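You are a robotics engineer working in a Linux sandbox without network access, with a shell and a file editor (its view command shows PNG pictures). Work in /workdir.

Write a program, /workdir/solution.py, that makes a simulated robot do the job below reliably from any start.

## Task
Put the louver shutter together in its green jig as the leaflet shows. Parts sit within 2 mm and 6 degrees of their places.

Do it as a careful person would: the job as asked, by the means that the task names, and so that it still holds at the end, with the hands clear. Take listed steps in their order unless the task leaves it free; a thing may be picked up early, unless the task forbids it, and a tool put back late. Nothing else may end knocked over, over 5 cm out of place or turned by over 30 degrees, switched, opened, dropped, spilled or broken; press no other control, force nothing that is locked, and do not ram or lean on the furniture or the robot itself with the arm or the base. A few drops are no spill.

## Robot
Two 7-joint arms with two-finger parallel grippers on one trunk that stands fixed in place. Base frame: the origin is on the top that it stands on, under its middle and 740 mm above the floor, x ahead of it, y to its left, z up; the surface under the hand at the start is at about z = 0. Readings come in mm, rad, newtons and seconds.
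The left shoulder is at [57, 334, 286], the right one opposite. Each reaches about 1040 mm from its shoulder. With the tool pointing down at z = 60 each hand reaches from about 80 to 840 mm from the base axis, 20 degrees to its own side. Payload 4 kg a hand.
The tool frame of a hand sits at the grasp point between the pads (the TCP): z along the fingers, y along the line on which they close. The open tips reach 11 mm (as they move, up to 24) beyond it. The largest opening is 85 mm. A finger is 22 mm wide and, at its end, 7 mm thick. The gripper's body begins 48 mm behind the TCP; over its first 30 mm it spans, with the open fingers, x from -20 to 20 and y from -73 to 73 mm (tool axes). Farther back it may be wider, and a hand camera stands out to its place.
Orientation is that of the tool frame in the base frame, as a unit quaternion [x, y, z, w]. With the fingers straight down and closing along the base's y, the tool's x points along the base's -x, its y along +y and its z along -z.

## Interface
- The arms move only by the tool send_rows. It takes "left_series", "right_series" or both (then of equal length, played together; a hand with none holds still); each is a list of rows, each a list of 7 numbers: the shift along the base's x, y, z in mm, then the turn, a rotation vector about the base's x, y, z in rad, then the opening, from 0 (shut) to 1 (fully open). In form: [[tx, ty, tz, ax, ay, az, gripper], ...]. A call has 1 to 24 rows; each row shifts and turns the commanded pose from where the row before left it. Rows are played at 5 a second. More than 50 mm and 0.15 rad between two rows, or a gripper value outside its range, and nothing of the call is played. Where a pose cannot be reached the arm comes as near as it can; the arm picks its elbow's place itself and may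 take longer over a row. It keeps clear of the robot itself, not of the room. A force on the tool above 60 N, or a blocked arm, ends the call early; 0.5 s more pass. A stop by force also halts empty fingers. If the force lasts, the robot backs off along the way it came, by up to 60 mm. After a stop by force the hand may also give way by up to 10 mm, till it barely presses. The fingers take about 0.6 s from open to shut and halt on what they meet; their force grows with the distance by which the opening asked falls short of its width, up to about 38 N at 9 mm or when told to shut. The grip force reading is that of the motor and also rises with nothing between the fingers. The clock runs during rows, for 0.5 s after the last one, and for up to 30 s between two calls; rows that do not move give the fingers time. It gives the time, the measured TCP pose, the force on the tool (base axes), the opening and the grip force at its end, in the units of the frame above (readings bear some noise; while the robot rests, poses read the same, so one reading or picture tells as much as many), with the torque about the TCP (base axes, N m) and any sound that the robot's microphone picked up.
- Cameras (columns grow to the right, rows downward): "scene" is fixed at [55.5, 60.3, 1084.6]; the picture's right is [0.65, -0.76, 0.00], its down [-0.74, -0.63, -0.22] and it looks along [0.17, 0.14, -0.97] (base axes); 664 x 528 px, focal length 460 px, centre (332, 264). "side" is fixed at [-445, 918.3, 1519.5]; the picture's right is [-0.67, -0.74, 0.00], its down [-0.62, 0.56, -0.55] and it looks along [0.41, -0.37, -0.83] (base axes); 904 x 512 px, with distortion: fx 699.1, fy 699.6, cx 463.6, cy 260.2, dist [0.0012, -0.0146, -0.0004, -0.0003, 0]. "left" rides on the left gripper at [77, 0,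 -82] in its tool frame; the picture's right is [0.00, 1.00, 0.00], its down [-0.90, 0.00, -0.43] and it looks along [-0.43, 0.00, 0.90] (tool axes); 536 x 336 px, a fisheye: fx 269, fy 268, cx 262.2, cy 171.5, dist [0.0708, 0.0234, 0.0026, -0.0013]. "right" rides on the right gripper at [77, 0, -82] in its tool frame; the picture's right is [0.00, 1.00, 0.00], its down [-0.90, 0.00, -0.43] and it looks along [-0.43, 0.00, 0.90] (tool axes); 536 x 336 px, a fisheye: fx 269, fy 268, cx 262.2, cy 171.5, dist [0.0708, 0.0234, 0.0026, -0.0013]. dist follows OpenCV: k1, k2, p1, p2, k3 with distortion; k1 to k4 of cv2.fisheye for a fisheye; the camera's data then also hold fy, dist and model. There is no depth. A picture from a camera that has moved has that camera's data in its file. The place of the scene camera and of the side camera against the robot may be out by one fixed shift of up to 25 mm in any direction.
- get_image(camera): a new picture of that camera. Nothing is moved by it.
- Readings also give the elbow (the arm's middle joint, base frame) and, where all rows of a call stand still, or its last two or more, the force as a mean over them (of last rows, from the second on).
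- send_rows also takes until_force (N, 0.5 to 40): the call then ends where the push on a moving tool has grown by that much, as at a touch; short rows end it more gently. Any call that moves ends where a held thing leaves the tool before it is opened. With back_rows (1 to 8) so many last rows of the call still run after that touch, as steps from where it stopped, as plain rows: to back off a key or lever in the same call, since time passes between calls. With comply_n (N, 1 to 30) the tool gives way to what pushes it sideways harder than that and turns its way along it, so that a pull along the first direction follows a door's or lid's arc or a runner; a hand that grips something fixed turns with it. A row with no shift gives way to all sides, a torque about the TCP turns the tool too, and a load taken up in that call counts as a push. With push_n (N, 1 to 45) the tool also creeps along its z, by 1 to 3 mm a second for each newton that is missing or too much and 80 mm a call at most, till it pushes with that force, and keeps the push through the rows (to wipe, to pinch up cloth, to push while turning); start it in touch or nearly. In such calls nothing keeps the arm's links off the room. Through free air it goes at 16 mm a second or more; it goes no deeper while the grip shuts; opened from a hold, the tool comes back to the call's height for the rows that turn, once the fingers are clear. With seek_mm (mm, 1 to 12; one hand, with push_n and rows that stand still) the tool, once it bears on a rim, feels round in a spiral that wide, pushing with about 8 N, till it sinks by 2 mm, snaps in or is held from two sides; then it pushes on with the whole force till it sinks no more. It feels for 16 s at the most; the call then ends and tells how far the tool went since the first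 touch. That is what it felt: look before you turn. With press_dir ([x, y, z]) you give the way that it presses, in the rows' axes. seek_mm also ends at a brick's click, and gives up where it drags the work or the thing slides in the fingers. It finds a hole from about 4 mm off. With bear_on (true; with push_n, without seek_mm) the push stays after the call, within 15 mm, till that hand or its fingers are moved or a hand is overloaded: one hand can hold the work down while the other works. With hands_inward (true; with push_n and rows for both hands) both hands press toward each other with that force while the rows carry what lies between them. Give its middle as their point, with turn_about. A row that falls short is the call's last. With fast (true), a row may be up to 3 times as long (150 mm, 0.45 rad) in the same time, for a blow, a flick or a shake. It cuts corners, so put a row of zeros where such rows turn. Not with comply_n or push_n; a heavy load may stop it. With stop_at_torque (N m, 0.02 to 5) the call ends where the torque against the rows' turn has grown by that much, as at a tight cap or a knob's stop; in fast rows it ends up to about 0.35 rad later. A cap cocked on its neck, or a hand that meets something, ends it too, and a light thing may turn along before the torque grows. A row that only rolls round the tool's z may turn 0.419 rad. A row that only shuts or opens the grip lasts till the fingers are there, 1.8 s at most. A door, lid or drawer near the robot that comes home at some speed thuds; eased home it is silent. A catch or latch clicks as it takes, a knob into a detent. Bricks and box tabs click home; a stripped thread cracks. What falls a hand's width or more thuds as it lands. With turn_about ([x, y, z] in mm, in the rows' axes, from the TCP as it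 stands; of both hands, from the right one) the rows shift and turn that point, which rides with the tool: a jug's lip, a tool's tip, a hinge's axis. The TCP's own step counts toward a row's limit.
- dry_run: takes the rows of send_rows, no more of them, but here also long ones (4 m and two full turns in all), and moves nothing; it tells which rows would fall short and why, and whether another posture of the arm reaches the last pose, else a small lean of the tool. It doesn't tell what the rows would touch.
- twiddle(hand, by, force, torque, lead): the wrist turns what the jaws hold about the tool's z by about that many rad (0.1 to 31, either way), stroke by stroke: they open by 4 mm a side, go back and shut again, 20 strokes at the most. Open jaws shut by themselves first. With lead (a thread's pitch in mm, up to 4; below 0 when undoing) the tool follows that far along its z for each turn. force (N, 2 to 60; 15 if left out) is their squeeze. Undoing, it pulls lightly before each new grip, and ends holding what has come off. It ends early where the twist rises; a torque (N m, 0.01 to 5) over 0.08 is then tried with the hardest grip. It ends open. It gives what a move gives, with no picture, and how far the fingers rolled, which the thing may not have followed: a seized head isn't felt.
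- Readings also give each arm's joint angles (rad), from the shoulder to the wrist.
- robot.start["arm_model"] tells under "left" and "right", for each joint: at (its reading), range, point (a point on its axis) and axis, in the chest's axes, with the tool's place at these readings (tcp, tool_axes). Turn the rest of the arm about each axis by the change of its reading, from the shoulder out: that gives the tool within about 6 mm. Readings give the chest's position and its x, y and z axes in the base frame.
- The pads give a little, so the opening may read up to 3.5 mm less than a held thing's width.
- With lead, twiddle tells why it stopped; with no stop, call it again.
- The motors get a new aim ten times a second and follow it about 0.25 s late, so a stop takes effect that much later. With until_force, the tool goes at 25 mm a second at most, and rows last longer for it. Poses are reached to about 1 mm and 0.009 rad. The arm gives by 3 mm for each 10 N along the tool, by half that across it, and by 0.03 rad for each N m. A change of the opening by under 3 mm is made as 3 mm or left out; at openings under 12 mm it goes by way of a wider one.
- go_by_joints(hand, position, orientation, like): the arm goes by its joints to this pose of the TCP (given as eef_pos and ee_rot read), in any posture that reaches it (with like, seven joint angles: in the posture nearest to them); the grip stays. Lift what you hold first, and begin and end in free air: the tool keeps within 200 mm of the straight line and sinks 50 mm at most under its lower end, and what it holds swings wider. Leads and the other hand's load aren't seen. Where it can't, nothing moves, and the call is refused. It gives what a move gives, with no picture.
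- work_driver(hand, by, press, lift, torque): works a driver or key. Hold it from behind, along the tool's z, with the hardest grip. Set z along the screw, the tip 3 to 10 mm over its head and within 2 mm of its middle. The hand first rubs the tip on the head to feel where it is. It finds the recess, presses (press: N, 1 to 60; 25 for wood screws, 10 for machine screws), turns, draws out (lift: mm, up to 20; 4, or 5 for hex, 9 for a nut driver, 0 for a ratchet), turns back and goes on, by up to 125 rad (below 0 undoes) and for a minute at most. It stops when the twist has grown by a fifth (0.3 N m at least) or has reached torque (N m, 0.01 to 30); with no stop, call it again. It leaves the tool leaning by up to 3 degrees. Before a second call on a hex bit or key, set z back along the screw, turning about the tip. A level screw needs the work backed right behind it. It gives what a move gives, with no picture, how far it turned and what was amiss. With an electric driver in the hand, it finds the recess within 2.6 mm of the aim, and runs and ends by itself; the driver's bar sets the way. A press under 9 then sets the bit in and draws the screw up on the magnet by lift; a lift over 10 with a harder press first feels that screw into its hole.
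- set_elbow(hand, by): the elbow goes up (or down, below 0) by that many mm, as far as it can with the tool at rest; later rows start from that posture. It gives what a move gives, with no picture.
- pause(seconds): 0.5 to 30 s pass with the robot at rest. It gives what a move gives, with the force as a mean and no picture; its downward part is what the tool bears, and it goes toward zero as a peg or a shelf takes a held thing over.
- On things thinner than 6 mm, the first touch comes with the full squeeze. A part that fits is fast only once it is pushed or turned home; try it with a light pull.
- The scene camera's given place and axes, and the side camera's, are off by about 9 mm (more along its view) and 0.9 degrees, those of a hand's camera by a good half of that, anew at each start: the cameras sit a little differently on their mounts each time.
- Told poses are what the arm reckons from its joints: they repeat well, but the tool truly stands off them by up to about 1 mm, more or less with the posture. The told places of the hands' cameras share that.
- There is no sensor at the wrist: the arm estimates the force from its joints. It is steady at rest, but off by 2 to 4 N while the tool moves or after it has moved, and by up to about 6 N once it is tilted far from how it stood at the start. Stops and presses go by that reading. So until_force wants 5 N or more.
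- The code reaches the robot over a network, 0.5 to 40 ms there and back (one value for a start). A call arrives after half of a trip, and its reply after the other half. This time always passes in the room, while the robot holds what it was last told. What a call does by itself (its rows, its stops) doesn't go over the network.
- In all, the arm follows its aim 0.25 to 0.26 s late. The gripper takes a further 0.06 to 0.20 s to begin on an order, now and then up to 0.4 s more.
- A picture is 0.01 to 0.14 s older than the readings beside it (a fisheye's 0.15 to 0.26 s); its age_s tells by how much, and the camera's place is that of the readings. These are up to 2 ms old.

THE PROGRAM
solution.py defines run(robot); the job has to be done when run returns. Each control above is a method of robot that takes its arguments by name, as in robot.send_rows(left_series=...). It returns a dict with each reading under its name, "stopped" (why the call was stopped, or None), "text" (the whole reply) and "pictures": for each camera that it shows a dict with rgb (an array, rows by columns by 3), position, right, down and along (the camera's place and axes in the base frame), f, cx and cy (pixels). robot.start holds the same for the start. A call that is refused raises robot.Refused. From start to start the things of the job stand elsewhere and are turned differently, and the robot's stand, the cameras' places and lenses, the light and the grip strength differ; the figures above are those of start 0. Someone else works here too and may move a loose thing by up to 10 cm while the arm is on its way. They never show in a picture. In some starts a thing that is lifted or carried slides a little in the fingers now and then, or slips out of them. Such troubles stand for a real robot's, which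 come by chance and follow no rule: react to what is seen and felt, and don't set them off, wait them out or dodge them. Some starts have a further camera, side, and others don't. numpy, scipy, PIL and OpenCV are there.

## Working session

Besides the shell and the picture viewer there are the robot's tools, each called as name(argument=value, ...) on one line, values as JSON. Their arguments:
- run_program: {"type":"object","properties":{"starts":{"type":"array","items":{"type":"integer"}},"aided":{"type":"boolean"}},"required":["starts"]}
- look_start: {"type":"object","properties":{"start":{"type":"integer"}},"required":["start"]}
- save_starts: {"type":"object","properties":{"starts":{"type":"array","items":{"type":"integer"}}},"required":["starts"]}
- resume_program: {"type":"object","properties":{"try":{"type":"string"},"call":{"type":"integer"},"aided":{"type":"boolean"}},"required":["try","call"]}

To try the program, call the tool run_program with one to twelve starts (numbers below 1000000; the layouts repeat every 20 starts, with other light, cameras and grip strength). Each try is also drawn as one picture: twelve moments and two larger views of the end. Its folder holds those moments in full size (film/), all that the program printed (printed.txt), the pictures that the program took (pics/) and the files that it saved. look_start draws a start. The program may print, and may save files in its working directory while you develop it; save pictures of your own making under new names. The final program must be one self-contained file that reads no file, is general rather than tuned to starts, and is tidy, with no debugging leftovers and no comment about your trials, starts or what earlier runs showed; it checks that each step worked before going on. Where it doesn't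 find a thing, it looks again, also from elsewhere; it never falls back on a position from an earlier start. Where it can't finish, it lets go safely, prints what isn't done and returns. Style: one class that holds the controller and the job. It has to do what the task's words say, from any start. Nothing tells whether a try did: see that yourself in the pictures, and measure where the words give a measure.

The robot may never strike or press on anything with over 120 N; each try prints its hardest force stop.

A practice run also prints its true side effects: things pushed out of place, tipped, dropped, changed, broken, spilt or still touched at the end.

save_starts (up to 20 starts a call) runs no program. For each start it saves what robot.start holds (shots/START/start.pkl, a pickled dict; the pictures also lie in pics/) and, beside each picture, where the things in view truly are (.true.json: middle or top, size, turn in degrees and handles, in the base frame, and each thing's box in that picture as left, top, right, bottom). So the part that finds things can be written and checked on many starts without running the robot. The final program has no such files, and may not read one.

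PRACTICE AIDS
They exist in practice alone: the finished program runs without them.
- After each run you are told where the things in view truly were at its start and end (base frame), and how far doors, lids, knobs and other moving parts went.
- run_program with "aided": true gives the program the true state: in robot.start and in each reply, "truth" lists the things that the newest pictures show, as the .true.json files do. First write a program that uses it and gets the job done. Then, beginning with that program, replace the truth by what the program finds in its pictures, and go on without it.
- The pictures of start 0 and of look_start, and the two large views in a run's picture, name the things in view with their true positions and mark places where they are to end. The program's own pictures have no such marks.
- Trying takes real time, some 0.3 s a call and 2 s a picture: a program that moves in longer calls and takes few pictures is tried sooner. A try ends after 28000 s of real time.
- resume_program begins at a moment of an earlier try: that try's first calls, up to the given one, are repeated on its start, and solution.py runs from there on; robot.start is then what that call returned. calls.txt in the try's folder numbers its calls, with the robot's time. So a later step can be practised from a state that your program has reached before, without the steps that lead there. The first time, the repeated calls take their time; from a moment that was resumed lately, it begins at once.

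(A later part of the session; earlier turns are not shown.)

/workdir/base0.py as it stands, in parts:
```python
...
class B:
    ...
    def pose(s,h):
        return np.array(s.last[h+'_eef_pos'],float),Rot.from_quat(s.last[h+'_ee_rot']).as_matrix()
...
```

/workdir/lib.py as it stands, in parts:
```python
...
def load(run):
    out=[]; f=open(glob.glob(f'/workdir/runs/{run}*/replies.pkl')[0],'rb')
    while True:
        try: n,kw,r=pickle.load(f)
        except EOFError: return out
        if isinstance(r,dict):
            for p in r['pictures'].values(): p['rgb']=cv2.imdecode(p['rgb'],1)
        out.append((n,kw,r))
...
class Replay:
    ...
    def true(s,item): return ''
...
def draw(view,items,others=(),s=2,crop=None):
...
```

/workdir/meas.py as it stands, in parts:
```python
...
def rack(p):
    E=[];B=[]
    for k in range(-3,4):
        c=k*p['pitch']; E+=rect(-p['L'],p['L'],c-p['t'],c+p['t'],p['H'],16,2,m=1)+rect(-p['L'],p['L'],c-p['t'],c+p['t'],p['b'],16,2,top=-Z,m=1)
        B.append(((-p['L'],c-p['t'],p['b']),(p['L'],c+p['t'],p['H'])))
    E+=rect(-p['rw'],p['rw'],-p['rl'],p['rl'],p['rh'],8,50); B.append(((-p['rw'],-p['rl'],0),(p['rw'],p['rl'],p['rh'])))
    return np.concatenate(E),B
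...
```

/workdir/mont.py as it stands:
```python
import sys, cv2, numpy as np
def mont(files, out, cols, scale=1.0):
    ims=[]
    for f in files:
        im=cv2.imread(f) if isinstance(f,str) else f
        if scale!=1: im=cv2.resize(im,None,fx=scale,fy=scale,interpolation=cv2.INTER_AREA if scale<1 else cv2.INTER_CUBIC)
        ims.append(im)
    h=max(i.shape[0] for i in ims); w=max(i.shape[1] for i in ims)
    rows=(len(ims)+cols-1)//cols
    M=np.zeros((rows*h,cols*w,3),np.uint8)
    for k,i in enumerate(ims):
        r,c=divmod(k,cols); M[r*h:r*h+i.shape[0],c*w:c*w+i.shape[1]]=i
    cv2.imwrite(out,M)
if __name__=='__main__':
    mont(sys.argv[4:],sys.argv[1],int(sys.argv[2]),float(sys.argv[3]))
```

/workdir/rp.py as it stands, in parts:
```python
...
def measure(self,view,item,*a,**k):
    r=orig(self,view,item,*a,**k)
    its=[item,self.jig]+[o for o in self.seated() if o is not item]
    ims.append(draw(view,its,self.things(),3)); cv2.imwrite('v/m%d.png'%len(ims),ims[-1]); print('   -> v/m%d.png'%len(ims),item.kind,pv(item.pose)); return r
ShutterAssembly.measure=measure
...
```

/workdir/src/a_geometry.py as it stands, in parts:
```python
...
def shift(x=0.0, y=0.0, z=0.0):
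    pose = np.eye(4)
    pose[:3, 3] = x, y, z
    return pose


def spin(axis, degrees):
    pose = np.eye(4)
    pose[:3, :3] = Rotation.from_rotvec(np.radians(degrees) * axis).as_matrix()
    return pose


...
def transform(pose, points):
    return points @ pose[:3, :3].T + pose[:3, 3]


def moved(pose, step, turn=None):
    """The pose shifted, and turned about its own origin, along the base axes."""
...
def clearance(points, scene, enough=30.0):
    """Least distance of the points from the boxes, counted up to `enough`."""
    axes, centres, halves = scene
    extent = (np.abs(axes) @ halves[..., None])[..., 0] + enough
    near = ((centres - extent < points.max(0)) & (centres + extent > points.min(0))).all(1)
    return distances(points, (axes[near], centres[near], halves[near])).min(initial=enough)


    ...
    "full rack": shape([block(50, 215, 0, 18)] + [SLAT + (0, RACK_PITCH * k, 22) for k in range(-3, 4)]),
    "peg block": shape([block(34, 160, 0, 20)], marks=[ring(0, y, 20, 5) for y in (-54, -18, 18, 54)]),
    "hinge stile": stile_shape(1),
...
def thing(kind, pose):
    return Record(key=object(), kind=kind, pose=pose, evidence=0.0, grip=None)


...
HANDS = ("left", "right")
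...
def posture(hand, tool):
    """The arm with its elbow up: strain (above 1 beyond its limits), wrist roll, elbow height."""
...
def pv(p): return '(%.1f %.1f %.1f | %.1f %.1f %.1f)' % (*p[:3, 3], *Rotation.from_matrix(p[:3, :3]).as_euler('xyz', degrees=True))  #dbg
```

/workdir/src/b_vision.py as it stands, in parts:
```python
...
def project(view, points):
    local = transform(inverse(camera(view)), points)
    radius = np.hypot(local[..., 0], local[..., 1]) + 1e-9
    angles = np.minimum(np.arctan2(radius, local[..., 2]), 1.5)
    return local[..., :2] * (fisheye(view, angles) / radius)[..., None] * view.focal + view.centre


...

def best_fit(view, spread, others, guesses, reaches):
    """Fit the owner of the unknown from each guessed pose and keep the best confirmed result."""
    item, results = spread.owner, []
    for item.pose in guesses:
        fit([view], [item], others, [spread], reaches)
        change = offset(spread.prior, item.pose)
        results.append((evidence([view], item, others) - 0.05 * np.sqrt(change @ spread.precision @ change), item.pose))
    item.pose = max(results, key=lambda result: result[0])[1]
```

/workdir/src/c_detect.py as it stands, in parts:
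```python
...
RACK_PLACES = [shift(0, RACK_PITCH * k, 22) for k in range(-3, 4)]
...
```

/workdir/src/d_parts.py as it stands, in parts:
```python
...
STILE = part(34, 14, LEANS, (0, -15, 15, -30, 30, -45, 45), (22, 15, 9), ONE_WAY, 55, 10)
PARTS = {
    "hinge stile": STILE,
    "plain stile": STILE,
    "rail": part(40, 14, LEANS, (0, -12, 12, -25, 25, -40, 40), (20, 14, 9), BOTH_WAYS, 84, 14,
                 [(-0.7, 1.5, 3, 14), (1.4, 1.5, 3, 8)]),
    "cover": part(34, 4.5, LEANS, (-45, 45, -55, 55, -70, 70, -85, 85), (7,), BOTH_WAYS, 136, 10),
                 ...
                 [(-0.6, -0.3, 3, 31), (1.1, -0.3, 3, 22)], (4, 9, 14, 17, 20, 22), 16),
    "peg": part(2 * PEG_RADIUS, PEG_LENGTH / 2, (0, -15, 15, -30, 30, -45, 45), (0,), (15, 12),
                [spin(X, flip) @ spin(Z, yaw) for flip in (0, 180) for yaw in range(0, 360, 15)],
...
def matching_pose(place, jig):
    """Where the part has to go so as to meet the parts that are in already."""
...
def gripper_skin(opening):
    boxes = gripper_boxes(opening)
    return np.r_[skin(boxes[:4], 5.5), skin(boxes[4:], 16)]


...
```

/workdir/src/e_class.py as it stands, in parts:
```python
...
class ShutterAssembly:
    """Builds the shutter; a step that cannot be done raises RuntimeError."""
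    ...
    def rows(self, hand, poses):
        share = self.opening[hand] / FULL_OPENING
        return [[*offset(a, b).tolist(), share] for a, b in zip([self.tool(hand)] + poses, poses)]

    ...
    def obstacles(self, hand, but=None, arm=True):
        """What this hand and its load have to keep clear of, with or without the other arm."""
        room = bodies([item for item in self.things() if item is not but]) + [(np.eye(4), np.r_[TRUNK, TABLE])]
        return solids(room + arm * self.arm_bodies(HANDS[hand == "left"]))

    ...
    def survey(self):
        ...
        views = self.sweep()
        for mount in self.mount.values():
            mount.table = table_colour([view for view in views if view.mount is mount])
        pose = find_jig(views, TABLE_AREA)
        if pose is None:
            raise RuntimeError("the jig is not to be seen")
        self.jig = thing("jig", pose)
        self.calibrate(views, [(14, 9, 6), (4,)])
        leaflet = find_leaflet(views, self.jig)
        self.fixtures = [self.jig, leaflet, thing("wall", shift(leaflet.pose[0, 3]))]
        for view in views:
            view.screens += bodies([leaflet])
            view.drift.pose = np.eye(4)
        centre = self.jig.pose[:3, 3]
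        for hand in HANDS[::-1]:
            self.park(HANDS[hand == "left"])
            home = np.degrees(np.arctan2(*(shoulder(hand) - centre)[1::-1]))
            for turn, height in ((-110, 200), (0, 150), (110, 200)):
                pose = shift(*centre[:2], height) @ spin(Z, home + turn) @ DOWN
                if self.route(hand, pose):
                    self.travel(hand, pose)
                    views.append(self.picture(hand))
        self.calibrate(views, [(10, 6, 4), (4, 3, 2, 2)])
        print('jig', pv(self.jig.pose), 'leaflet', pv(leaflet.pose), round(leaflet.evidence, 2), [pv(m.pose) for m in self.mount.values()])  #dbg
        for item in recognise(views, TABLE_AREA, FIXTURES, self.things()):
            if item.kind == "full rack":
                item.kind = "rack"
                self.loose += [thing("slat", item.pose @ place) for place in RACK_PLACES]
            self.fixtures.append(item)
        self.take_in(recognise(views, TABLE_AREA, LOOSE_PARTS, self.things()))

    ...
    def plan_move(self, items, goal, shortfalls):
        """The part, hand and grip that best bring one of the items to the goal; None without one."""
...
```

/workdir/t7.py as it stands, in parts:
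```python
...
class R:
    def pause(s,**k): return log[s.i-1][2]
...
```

```bash
cd /workdir && python3 - <<'E'
import glob,pickle,numpy as np
for s in range(0,40):
    r=pickle.load(open(f'shots/{s}/start.pkl','rb'))
    print(s,np.round(r['left_eef_pos']).astype(int),np.degrees(r['left_joint angles']).round().astype(int),np.round(r['right_eef_pos']).astype(int),np.degrees(r['right_joint angles']).round().astype(int))
E
```

```text
0 [412 630 276] [ -34   22   10   84   -4   74 -136] [377   7 257] [ 46  23  -1  86   0  70 133]
1 [458 348 310] [124 -45  80  93  44  95 136] [374 -37 299] [ 38  18  -6  87   2  76 135]
2 [438 140 341] [  0  19 -37  81  12  83 142] [ 427 -169  318] [-10  18 -45  89  13  79 143]
3 [496 220 250] [-11  27 -37  89  17  70 151] [ 488 -241  293] [-27  30 -63  85  27  81 143]
4 [404 221 323] [-39  26 -83  94  26  83 133] [ 447 -109  254] [  9  24 -31  89  13  70 138]
5 [519 413 314] [  24   28   56   79  -23   85 -149] [456 -62 261] [ 20  27 -22  82  10  73 137]
6 [442 129 310] [ -2  23 -44  84  16  79 137] [ 413 -202  337] [-31  22 -72  89  21  84 138]
7 [444 120 278] [  7  22 -31  88  12  73 141] [ 456 -294  255] [-44  42 -87  97  43  83 131]
8 [440 134 293] [  4  21 -33  88  11  75 142] [ 514 -264  260] [-25  32 -54  85  27  76 148]
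9 [445 434 241] [  27   22   58  102  -20   67 -143] [376   4 243] [ 44  24  -3  89   1  68 132]
10 [479 257 267] [-32  32 -67  91  30  77 141] [449 -98 293] [ 10  24 -31  83  12  77 138]
11 [538  81 305] [ 12  36 -31  62  17  87 141] [ 471 -367  307] [  44   26   74   91  -25   82 -148]
12 [397 485 317] [   0    9   29   96   -5   76 -150] [376   1 291] [ 44  21  -3  83   1  76 133]
13 [433 154 334] [ -1  17 -36  84  10  81 145] [ 428 -169  316] [-10  18 -45  89  13  78 143]
14 [461 289 300] [-41  30 -73  91  29  81 145] [ 504 -202  291] [-17  32 -55  81  26  81 142]
15 [451  86 323] [ 17  23 -23  77   9  82 140] [ 460 -289  280] [-43  40 -86  93  40  85 134]
16 [433 155 312] [ -4  19 -41  88  12  78 143] [ 509 -192  248] [-12  32 -48  85  25  74 142]
17 [440 132 263] [  0  23 -39  91  15  71 138] [ 431 -162  347] [ -8  18 -45  83  13  84 143]
18 [431 161 248] [ -5  22 -40  97  15  67 141] [ 459 -293  326] [-44  34 -84  87  34  89 141]
19 [498 217 276] [-15  28 -46  85  20  76 147] [ 490 -235  268] [-25  32 -61  88  28  77 142]
20 [480 524 288] [   2   25   41   83  -16   78 -140] [371  63 303] [ 53  27   3  72  -1  81 130]
21 [494 466 323] [  19   27   59   80  -23   86 -141] [373 -50 288] [ 34  17 -10  90   3  73 135]
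22 [489 236 244] [-12  25 -36  91  16  69 153] [ 434 -152  286] [ -3  20 -39  91  13  74 142]
23 [444 120 333] [ 11  20 -26  80   8  82 144] [ 428 -167  284] [-10  20 -46  93  15  73 142]
24 [509 365 247] [  37   35   69   91  -33   77 -144] [372 -57 320] [ 32  15 -12  87   3  79 136]
25 [365 280 332] [116 -32  71 103  30  88 131] [374 -40 282] [ 38  18  -6  90   2  72 136]
26 [436 146 284] [ -5  22 -44  90  16  74 139] [ 482 -253  281] [-32  33 -69  88  31  80 140]
27 [433 154 247] [ -2  22 -38  96  14  67 141] [ 460 -290  348] [-42  31 -80  83  30  91 144]
28 [434 155 319] [ -1  18 -36  87  11  79 144] [ 446 -310  286] [-48  40 -90  95  40  86 135]
29 [491 357 247] [  38   30   65   95  -28   73 -148] [375 -28 292] [ 39  19  -6  87   2  74 134]
30 [481 254 313] [-23  23 -49  84  18  80 153] [ 444 -121  272] [  4  23 -36  89  14  72 139]
31 [440 133 325] [ -2  22 -43  83  15  82 139] [ 473 -267  260] [-36  36 -74  93  35  78 138]
32 [460 499 343] [   1   18   35   81  -10   85 -147] [375  35 318] [ 53  24   6  74  -3  82 133]
33 [444 120 302] [  2  23 -40  84  15  78 138] [ 508 -284  244] [-30  34 -58  89  29  74 148]
34 [532 327 273] [  34   31   56   84  -25   79 -157] [ 440 -135  340] [ -1  20 -41  81  13  84 140]
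35 [366  88 336] [ 24  12 -18  88   4  80 138] [ 476 -263  303] [-36  36 -79  87  35  86 137]
36 [418 191 347] [  2  12 -24  87   5  82 154] [ 443 -126  258] [  3  24 -37  91  15  70 138]
37 [422 181 321] [ -2  14 -31  90   7  78 151] [ 414 -202  298] [-25  19 -61  95  17  75 142]
38 [445 114 304] [  3  23 -38  83  14  79 138] [ 489 -238  247] [-27  34 -63  91  32  74 139]
39 [435 147 259] [ -6  24 -45  94  18  70 137] [ 413 -202  334] [-31  22 -72  90  21  83 138]
```

```bash
cd /workdir && cat > rq.py <<'E'
# replay a run offline and draw each evidence() on a single view: python3 rq.py RUN [STATE] [kind]
from lib import *
import lib
run=sys.argv[1]; rob=Replay(run)
st=[a for a in sys.argv[2:] if a.endswith('.pkl')]; kinds=[a for a in sys.argv[2:] if not a.endswith('.pkl')]
job=ShutterAssembly(rob) if not st else ShutterAssembly.__new__(ShutterAssembly)
if st:
    f=glob.glob('runs/'+st[0])[0]
    vars(job).update(pickle.load(open(f,'rb')),robot=rob,reading=rob.start)
    if f.split('/')[1].startswith(run):
        rob.n=int(f[-7:-4]); k=rob.n
        while 'left_eef_pos' not in rob.log[k][2]: k-=1
        job.reading=rob.log[k][2]
    elif 'left_eef_pos' not in job.reading: job.reading=rob.pause(seconds=.5)
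shots=[]; orig=lib.evidence
def evidence(views,item,others):
    r=orig(views,item,others)
    if sys._getframe(1).f_code.co_name not in ('best_fit','recognise','find_leaflet') and (not kinds or item.kind in kinds):
        v=views[0]; s=5 if item.kind=='peg' else 2
        im=draw(v,[item],others,s)
        if item.kind=='peg':
            c=(project(v,item.pose[:3,3])*s).astype(int); im=np.pad(im,((300,300),(300,300),(0,0)))[c[1]+50:c[1]+550,c[0]+50:c[0]+550]
        im=np.ascontiguousarray(im); cv2.putText(im,'%d %.2f'%(rob.n,r),(5,25),0,.8,(255,255,255),2)
        shots.append(im); cv2.imwrite('v/m%d.png'%len(shots),im); print('   -> v/m%d.png'%len(shots),item.kind,rob.n,round(r,2))
    return r
lib.evidence=evidence
try: job.run()
except (End,RuntimeError) as e: print('end',e)
E
ls runs/020_start5/state* runs/020_start2/state*; python3 rq.py 020_start2 020_start2/state_161.pkl peg | tail -4; cp v/m1.png v/a.png; python3 rq.py 020_start5 020_start5/state_171.pkl peg | grep -e '->.v' -e end; python3 mont.py v/out.png 3 1 v/a.png v/m[1-8].png
```

```text
runs/020_start2/state_059.pkl
runs/020_start2/state_082.pkl
runs/020_start2/state_103.pkl
runs/020_start2/state_131.pkl
runs/020_start2/state_161.pkl
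runs/020_start5/state_055.pkl
runs/020_start5/state_081.pkl
runs/020_start5/state_105.pkl
runs/020_start5/state_141.pkl
runs/020_start5/state_171.pkl
runs/020_start5/state_194.pkl
runs/020_start5/state_216.pkl
peg 1 call 161 right cost 0.3 0.0 0.3 grip (-0.0 0.0 28.4 | -180.0 0.0 -105.0) 19.7 19.7 6 cpu 0.4
   -> v/m1.png peg 164 0.15
  look 0.15 (463.9 93.5 19.0 | -0.0 -0.0 157.1) moved [-0.7 -0.4  0. ]
end the peg is not where it was
   -> v/m1.png peg 174 0.91
   -> v/m2.png peg 185 0.5
   -> v/m3.png peg 194 0.4
   -> v/m4.png peg 197 0.47
   -> v/m5.png peg 207 0.88
   -> v/m6.png peg 216 0.4
   -> v/m7.png peg 219 0.74
   -> v/m8.png peg 226 0.25
end the peg is not seen in the hand
```

View /workdir/v/out.png

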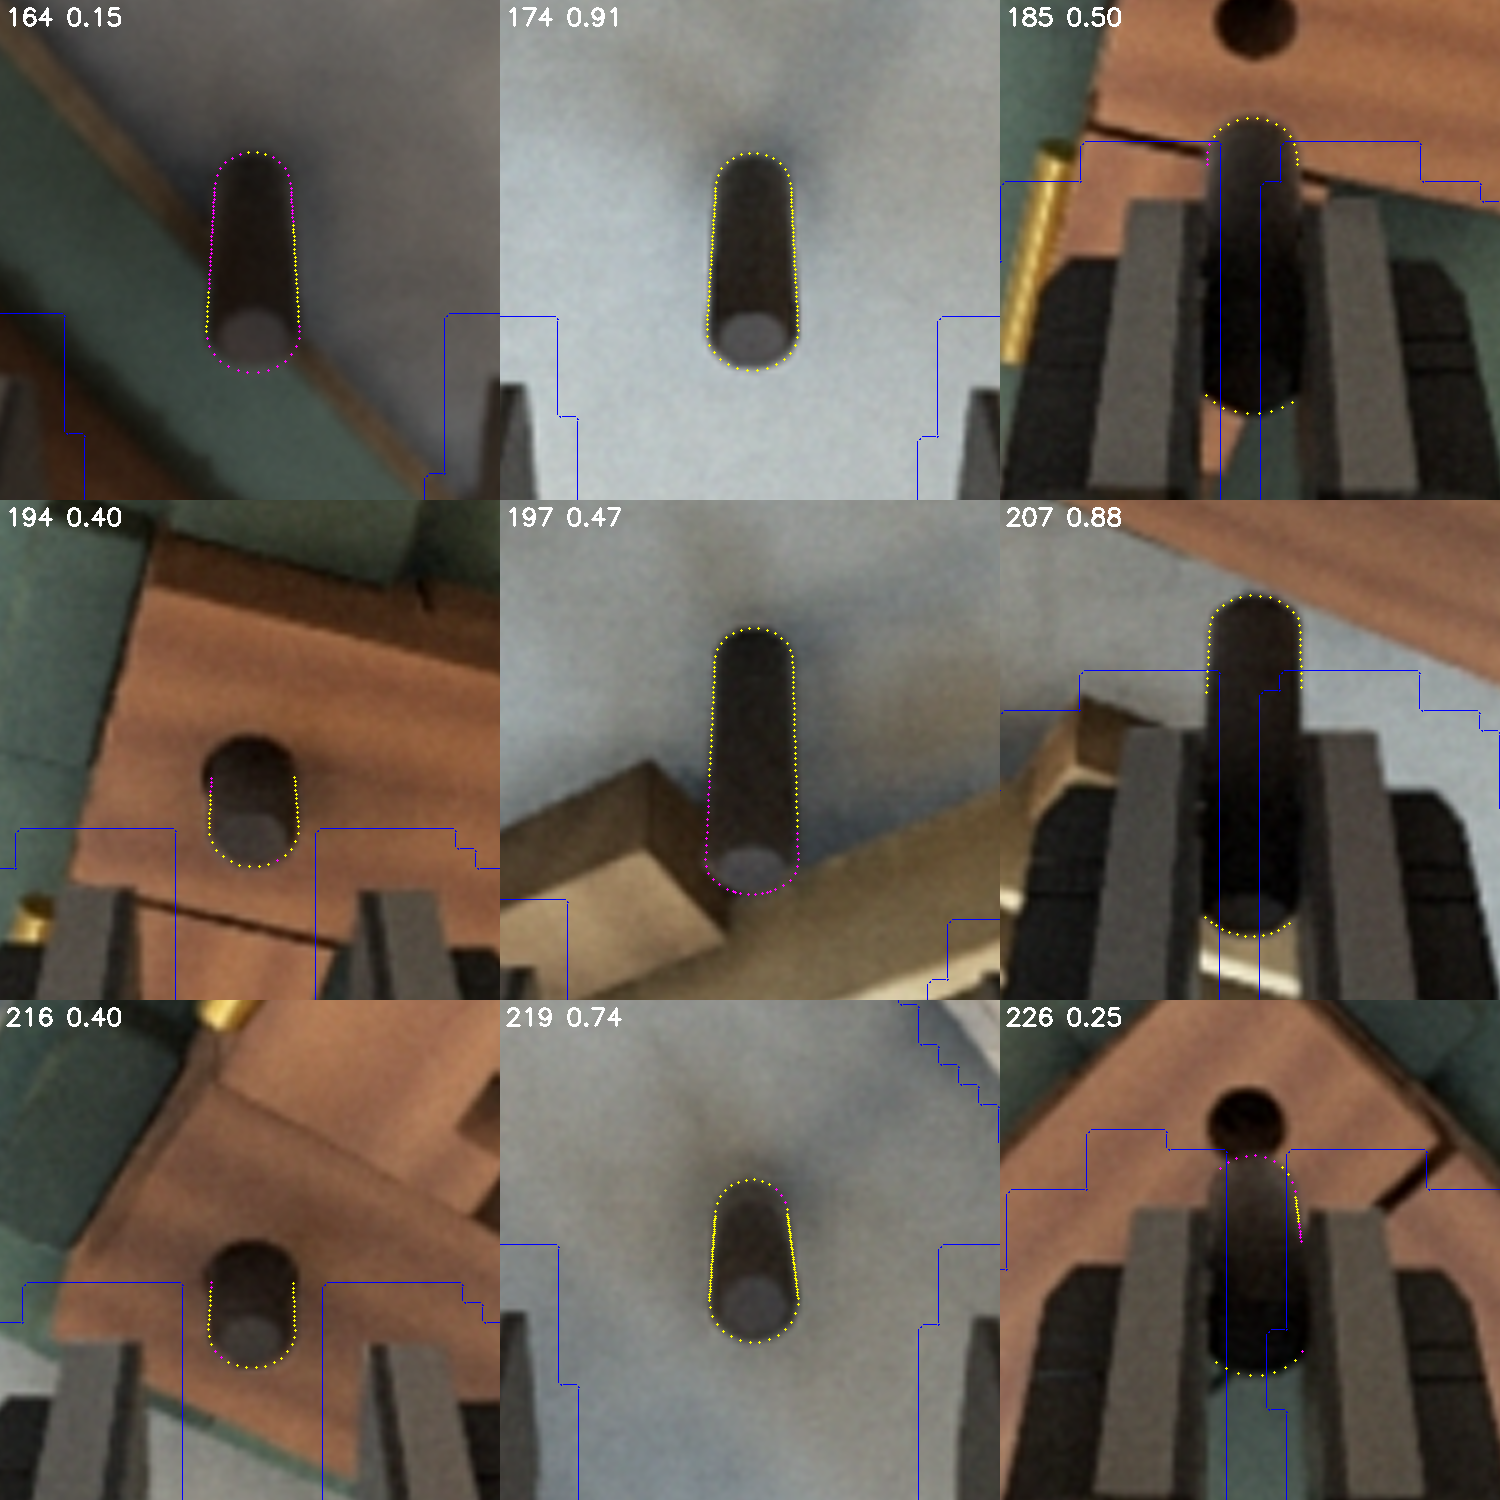

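```bash
cd /workdir && cat t7.py; cat shots/4/pics/*scene.true.json | head -c 900; grep -h "^jig" runs/0{08,09,10,11,20}*/printed.txt | cut -c1-110
```

```text
from lib import *
import mont
st=pickle.load(open('runs/018_start3/state_374.pkl','rb'))
job=ShutterAssembly.__new__(ShutterAssembly); vars(job).update(st)
log=load('018_start3'); idx=[i for i,(n,k,r) in enumerate(log) if n=='get_image']
class R:
    def pause(s,**k): return log[s.i-1][2]
    def get_image(s,**k): return log[s.i][2]
    def true(s,i): return ''
job.robot=R(); h='right'; ims=[]
for j in idx:
    job.robot.i=j; job.reading=log[j-1][2]
    if job.reading['right_width']>8: continue
    it=thing('slat',None); it.grip=inverse(shift(7.9,0,26.6)@spin(Y,19)@spin(X,180)); job.held[h]=it
    v=job.picture(h); job.picture=lambda h:v; it.pose=job.tool(h)@it.grip
    t=time.time(); job.measure_load(h); del job.picture; ims.append(draw(v,[it],job.things(),3)[:,700:900])
mont.mont(ims,'v/a.png',9)
{"time_s": 0.0, "things": [{"name": "hinge stile", "centre": [301.0, 343.0, 14.0], "size": [300.0, 40.0, 28.0], "yaw": 175.0, "tilt": 0, "foot_top_z": [0.0, 28.0], "box": [204, 132, 284, 262]}, {"name": "plain stile", "centre": [330.0, 412.0, 14.0], "size": [300.0, 34.0, 28.0], "yaw": -179.0, "tilt": 0, "foot_top_z": [0.0, 28.0], "box": [184, 108, 253, 240]}, {"name": "shutter rail", "centre": [370.0, -267.0, 14.0], "size": [40.0, 190.0, 28.0], "yaw": -4.0, "tilt": 0, "foot_top_z": [0.0, 28.0], "box": [483, 236, 579, 292]}, {"name": "cover strip", "centre": [268.0, 518.0, 5.0], "size": [300.0, 34.0, 9.0], "yaw": -3.0, "tilt": 0, "foot_top_z": [0.0, 9.0], "box": [130, 119, 201, 248]}, {"name": "shutter rail", "centre": [515.0, -271.0, 14.0], "size": [40.0, 190.0, 28.0], "yaw": -177.0, "tilt": 0, "foot_top_z": [0.0, 28.0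], "box": [506, 181, 601, 225]}, {"name": "cover strip", "centre": [31jig 0.88527524 344.0 22.0
jig 0.8952637 336.0 26.0
jig 0.92455673 286.0 120.0
jig 0.86659026 292.0 -28.0
jig 0.93911695 338.0 218.0
jig (336.6 19.8 12.0 | 0.0 0.0 0.0) leaflet (550.5 19.7 6.0 | 0.0 30.0 0.0) 0.85 ['(-1.1 -4.6 5.2 | -0.2 0.5 0
jig (336.8 19.9 12.0 | 0.0 0.0 0.0) leaflet (550.9 19.8 6.0 | -0.0 30.0 0.0) 0.89 ['(-1.1 -4.4 5.3 | -0.2 0.6 
jig (337.0 19.7 12.0 | -0.0 -0.0 -0.0) leaflet (546.9 18.3 6.0 | -0.0 30.0 0.9) 0.91 ['(1.2 -7.4 -1.8 | 0.0 -0
jig (286.9 120.7 12.0 | 0.0 -0.0 0.0) leaflet (501.0 120.7 6.0 | 0.0 30.0 -0.0) 0.91 ['(-0.5 -1.3 -6.2 | 0.1 -
jig (336.3 -80.1 12.0 | -0.0 0.0 -0.1) leaflet (550.1 -79.9 6.0 | 0.0 30.0 -0.1) 0.88 ['(-2.9 2.3 1.2 | 0.3 0.
```

```bash
cd /workdir && cat > world.py <<'E'
# a job whose model is filled from the truth of a saved start
from lib import *
import json
def truth(s):
    out=[]
    for f in glob.glob(f'shots/{s}/pics/*.true.json'):
        for t in json.load(open(f))['things']:
            if not any(t['name']==o['name'] and np.linalg.norm(np.subtract(t['centre'],o['centre']))<3 for o in out): out.append(t)
    return out
def as_thing(t):
    k={'shutter rail':'rail','cover strip':'cover','corner peg':'peg','louver slat':'slat'}.get(t['name'],t['name'])
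    p=shift(*t['centre'])@spin(Z,t['yaw']+90*(k in('rail','slat')))
    if k=='hinge stile': p=p@shift(0,2.75)
    if k=='cover': p[2,3]=4.5
    if k=='peg' and t['centre'][2]<8: p=shift(*t['centre'][:2],4.85)@spin(Z,t['yaw']+90*(t['size'][1]>t['size'][0]))@spin(Y,90)
    return thing(k,p)
def world(s):
    class R: start=pickle.load(open(f'shots/{s}/start.pkl','rb')); n=0
    job=ShutterAssembly(R); T=[as_thing(t) for t in truth(s)]
    top=max((t.pose[:3,3] for t in T if t.kind=='slat'),key=lambda p:p[1])
    J=np.array([top[0]+35,top[1]-84+330]); J[1]=min(range(-80,221,50),key=lambda y:abs(y-J[1]-10))
    job.jig=thing('jig',shift(*J,12)); rack=thing('rack',shift(*(J+(-35,-330))))
    job.fixtures=[job.jig,thing('leaflet',shift(J[0]+214,J[1],6)@spin(Y,30)),thing('wall',shift(J[0]+214)),rack,thing('peg block',shift(*(J+(170,-90))))]
    job.loose=[t for t in T if t.kind!='slat']+[thing('slat',rack.pose@p) for p in RACK_PLACES]
    return job
if __name__=='__main__':
  for s in map(int,sys.argv[1:]):
    job=world(s); line=f'{s} J{job.jig.pose[:2,3].astype(int)} n{len(job.loose)}:'; t0=time.time()
    for place in job.places:
        items=[i for i in job.loose if i.kind==place.kind]; goal=matching_pose(place,job.jig)
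        plan=job.plan_move(items,goal,PARTS[place.kind].shortfalls)
        if plan: line+=' %s%s%.0f'%(place.kind[:2],plan.hand[0].upper(),plan.cost)+('/%d'%plan.drop.shortfall if place.kind=='slat' else ''); job.active=plan.hand
        else: line+=' %s--'%place.kind[:2]
        it=plan.item if plan else items[0] if items else None
        if it: job.loose.remove(it)
        place.item=thing(place.kind,goal)
    print(line,'%.0fs'%(time.time()-t0))
E
sed -i 's/(0, -15, 15, -30, 30, -45, 45), (0,), (15, 12)/(0, -15, 15, -30, 30, -45, 45), (0, -4, 4), (15, 12)/' src/d_parts.py
(OMP_NUM_THREADS=1 python3 world.py 0 1 2 3 4 5 6 7 8 9 > /tmp/w1 & OMP_NUM_THREADS=1 python3 world.py 10 11 12 13 14 15 16 17 18 19 > /tmp/w2; wait); cat /tmp/w1 /tmp/w2
```

```text
0 J[237 220] n17: hi-- plL6 raL2 raL1 peR2 peR0 peL1 peL1 slL0/4 slL0/4 slL0/4 slL0/4 slL0/4 slL1/9 slL7/22 coL1 coL2 10s
1 J[337 170] n17: hi-- plL1 raL1 raR0 peR1 peR0 peL1 peL0 slL0/4 slL0/4 slL0/4 slL0/4 slL0/4 slL1/9 slL7/22 coL1 coL1 6s
2 J[337  20] n17: hiR1 plL2 raR0 raR1 peR0 peL1 peL0 peL1 slL0/4 slL0/4 slL0/4 slR1/4 slR0/4 slR1/14 slR7/22 coL1 coL1 3s
3 J[337  20] n17: hiR1 plL2 raR1 raR1 peR0 peL1 peR1 peR1 slR0/4 slR0/4 slR0/4 slR0/4 slR0/4 slR1/14 slR7/22 coL1 coL1 5s
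4 J[287 120] n17: hiR4 plL3 raR1 raR1 peR0 peL1 peL1 peL9 slL0/4 slL0/4 slL0/4 slL0/4 slL0/4 slL1/9 slL7/22 coL1 coL1 21s
5 J[287 120] n17: hiR8 plL3 raR1 raR1 peR0 peL1 peL1 peL0 slL0/4 slL0/4 slL0/4 slL0/4 slL0/4 slL1/9 slL7/22 coL1 coL1 3s
6 J[337 -80] n17: hiR1 plR0 raR0 raR0 peR0 peL1 peL0 peL1 slR1/4 slR0/4 slR0/4 slR0/4 slR0/4 slR1/14 slR7/22 coL1 coL1 2s
7 J[337  20] n17: hiR1 plL2 raR1 raR1 peR0 peL1 peL1 peR1 slR0/4 slR0/4 slR0/4 slR0/4 slR0/4 slR1/14 slR7/22 coL1 coL1 3s
8 J[337 -80] n17: hiR1 plR0 raR0 raR1 peR0 peL1 peL0 peL1 slR1/4 slR0/4 slR0/4 slR0/4 slR0/4 slR1/14 slR7/22 coR1 coL1 3s
9 J[337 170] n17: hi-- plL2 raL1 raR0 peR1 peR0 peL1 peR2 slR0/4 slL0/4 slL0/4 slL0/4 slL0/4 slL1/9 slL7/22 coL0 coL1 10s
10 J[337  20] n17: hiR1 plL2 raR1 raR1 peR0 peL1 peL0 peL9 slL0/4 slL0/4 slL0/4 slR1/4 slR0/4 slR1/14 slR7/22 coL1 coL1 25s
11 J[287 -30] n17: hiR1 plR0 raR0 raR1 peR0 peL1 peL1 peL1 slL0/4 slL0/4 slR1/4 slR0/4 slR0/4 slR1/14 slR8/22 coL1 coL1 3s
12 J[337 220] n17: hi-- plL2 raL0 raL1 peL1 peR1 peL1 pe-- slL0/4 slL0/4 slL0/4 slL0/4 slL0/4 slL1/9 slL7/22 coL1 coL1 52s
13 J[337  20] n17: hiL4 plL1 raR1 raR0 peR0 peL1 peR1 peR1 slR0/4 slR0/4 slR0/4 slR0/4 slR0/4 slR1/14 slR7/22 coL1 coL1 5s
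14 J[337  20] n17: hiR1 plL1 raR1 raR0 peR0 peL1 peL0 peR1 slR0/4 slR0/4 slR0/4 slR0/4 slR0/4 slR1/14 slR7/22 coL1 coL1 3s
15 J[337  20] n17: hiR2 plL0 raR1 raR1 peR0 peL1 peL0 peR1 slR0/4 slR0/4 slR0/4 slR0/4 slR0/4 slR1/14 slR7/22 coL1 coL1 2s
16 J[337  20] n17: hiR1 plR1 raR0 raR1 peR0 peL1 peR1 peR1 slR0/4 slR0/4 slR0/4 slR0/4 slR0/4 slR1/14 slR7/22 coL1 coL0 2s
17 J[337  20] n17: hiR1 plL2 raR1 raL3 peR1 peL1 peL0 peL0 slL0/4 slL0/4 slL0/4 slR1/4 slR0/4 slR1/14 slR7/22 coL1 coL1 2s
18 J[337 -80] n17: hiL1 plR0 raR0 raR1 peR0 peL1 peL0 peR1 slR0/4 slR0/4 slR0/4 slR0/4 slR0/4 slR1/14 slR7/22 coR1 coL1 3s
19 J[337  20] n17: hiR1 plL2 raR1 raR0 peR0 peL1 peR1 peR1 slR0/4 slR0/4 slR0/4 slR0/4 slR0/4 slR1/14 slR7/22 coL1 coL1 3s
```

```bash
cd /workdir && python3 - <<'E'
from world import *
for s in (1,9,12,0):
    job=world(s); place=job.places[0]; it=[i for i in job.loose if i.kind==place.kind][0]; goal=matching_pose(place,job.jig)
    print(s,pv(it.pose),pv(goal),len(STILE.grips))
    for h in HANDS:
        sc=job.obstacles(h,but=it,arm=False); rows=[]
        for g in STILE.grips:
            r=[]
            for p in (it.pose,goal):
                t=p@g.tool; a=[posture(h,t),posture(h,moved(t,50*Z))]
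                r+=[max(x.strain for x in a),max(abs(x.roll) for x in a),clearance(transform(t,gripper_skin(38)),sc,8)]
            bad=max(r[0]-1,r[3]-1,(r[1]-160)/50,(r[4]-160)/50,(-r[2]-1)/5,(-r[5]-1)/5)
            rows.append((bad,r,pv(g.tool)))
        for b,r,g in sorted(rows,key=lambda r:r[0])[:2]: print('  ',h,round(b,2),np.round(r,2),g)
E
```

```text
1 (379.1 395.3 14.0 | 0.0 0.0 -178.0) (259.0 170.0 26.0 | 0.0 0.0 -90.0) 172
   left 0.11 [  0.97  10.02   8.     1.11 131.33   8.  ] (15.0 0.0 28.2 | 180.0 0.0 180.0)
   left 0.17 [  0.88   9.56   8.     1.17 128.8    8.  ] (-0.0 0.0 28.2 | 180.0 0.0 180.0)
   right 0.15 [  1.15  82.58   8.     1.12 153.07   8.  ] (-1.3 0.0 30.3 | 180.0 -36.0 180.0)
   right 0.15 [  1.15 101.62   8.     1.12  49.07   8.  ] (-1.3 -0.0 30.3 | 180.0 36.0 -0.0)
9 (338.1 382.3 14.0 | 0.0 0.0 -178.0) (259.0 170.0 26.0 | 0.0 0.0 -90.0) 172
   left 0.17 [  1.14   8.64   8.     1.17 128.8    8.  ] (-0.0 0.0 28.2 | 180.0 0.0 180.0)
   left 0.22 [  1.05   8.21   8.     1.22 126.08   8.  ] (-15.0 0.0 28.2 | 180.0 0.0 180.0)
   right 0.06 [ 1.   94.49  8.    1.06 54.75  8.  ] (-31.3 -0.0 24.3 | 180.0 36.0 -0.0)
   right 0.08 [  0.98  89.96   4.24   1.08 149.63   8.  ] (-16.3 0.0 30.3 | 180.0 -36.0 180.0)
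12 (351.1 439.3 14.0 | 0.0 0.0 -177.0) (259.0 220.0 26.0 | 0.0 0.0 -90.0) 172
   left 0.24 [  1.15 160.59   8.     1.24  54.87   8.  ] (30.0 -0.0 28.2 | 180.0 0.0 -0.0)
   left 0.29 [  1.06  18.44   8.     1.29 122.13   8.  ] (15.0 0.0 28.2 | 180.0 0.0 180.0)
   right 0.41 [  1.41  84.07   1.78   1.15 155.19   8.  ] (58.7 0.0 30.3 | 180.0 -36.0 180.0)
   right 0.42 [  1.42  83.73   2.56   1.17 156.31   3.96] (43.7 0.0 17.3 | 180.0 -36.0 180.0)
0 (204.7 450.3 14.0 | 0.0 0.0 174.0) (159.0 220.0 26.0 | 0.0 0.0 -90.0) 172
   left 1.07 [  2.07 126.95   8.     1.97  35.27   8.  ] (30.0 -0.0 28.2 | 180.0 0.0 -0.0)
   left 1.1 [  2.1  126.95   8.     2.    35.27   8.  ] (30.0 -0.0 22.2 | 180.0 0.0 -0.0)
   right 0.76 [ 1.76 92.    6.41  1.4  41.52  4.01] (-20.6 0.0 17.7 | 180.0 -24.0 180.0)
   right 0.76 [  1.76  89.47   6.41   1.4  151.21   4.01] (-20.6 -0.0 17.7 | 180.0 24.0 -0.0)
```

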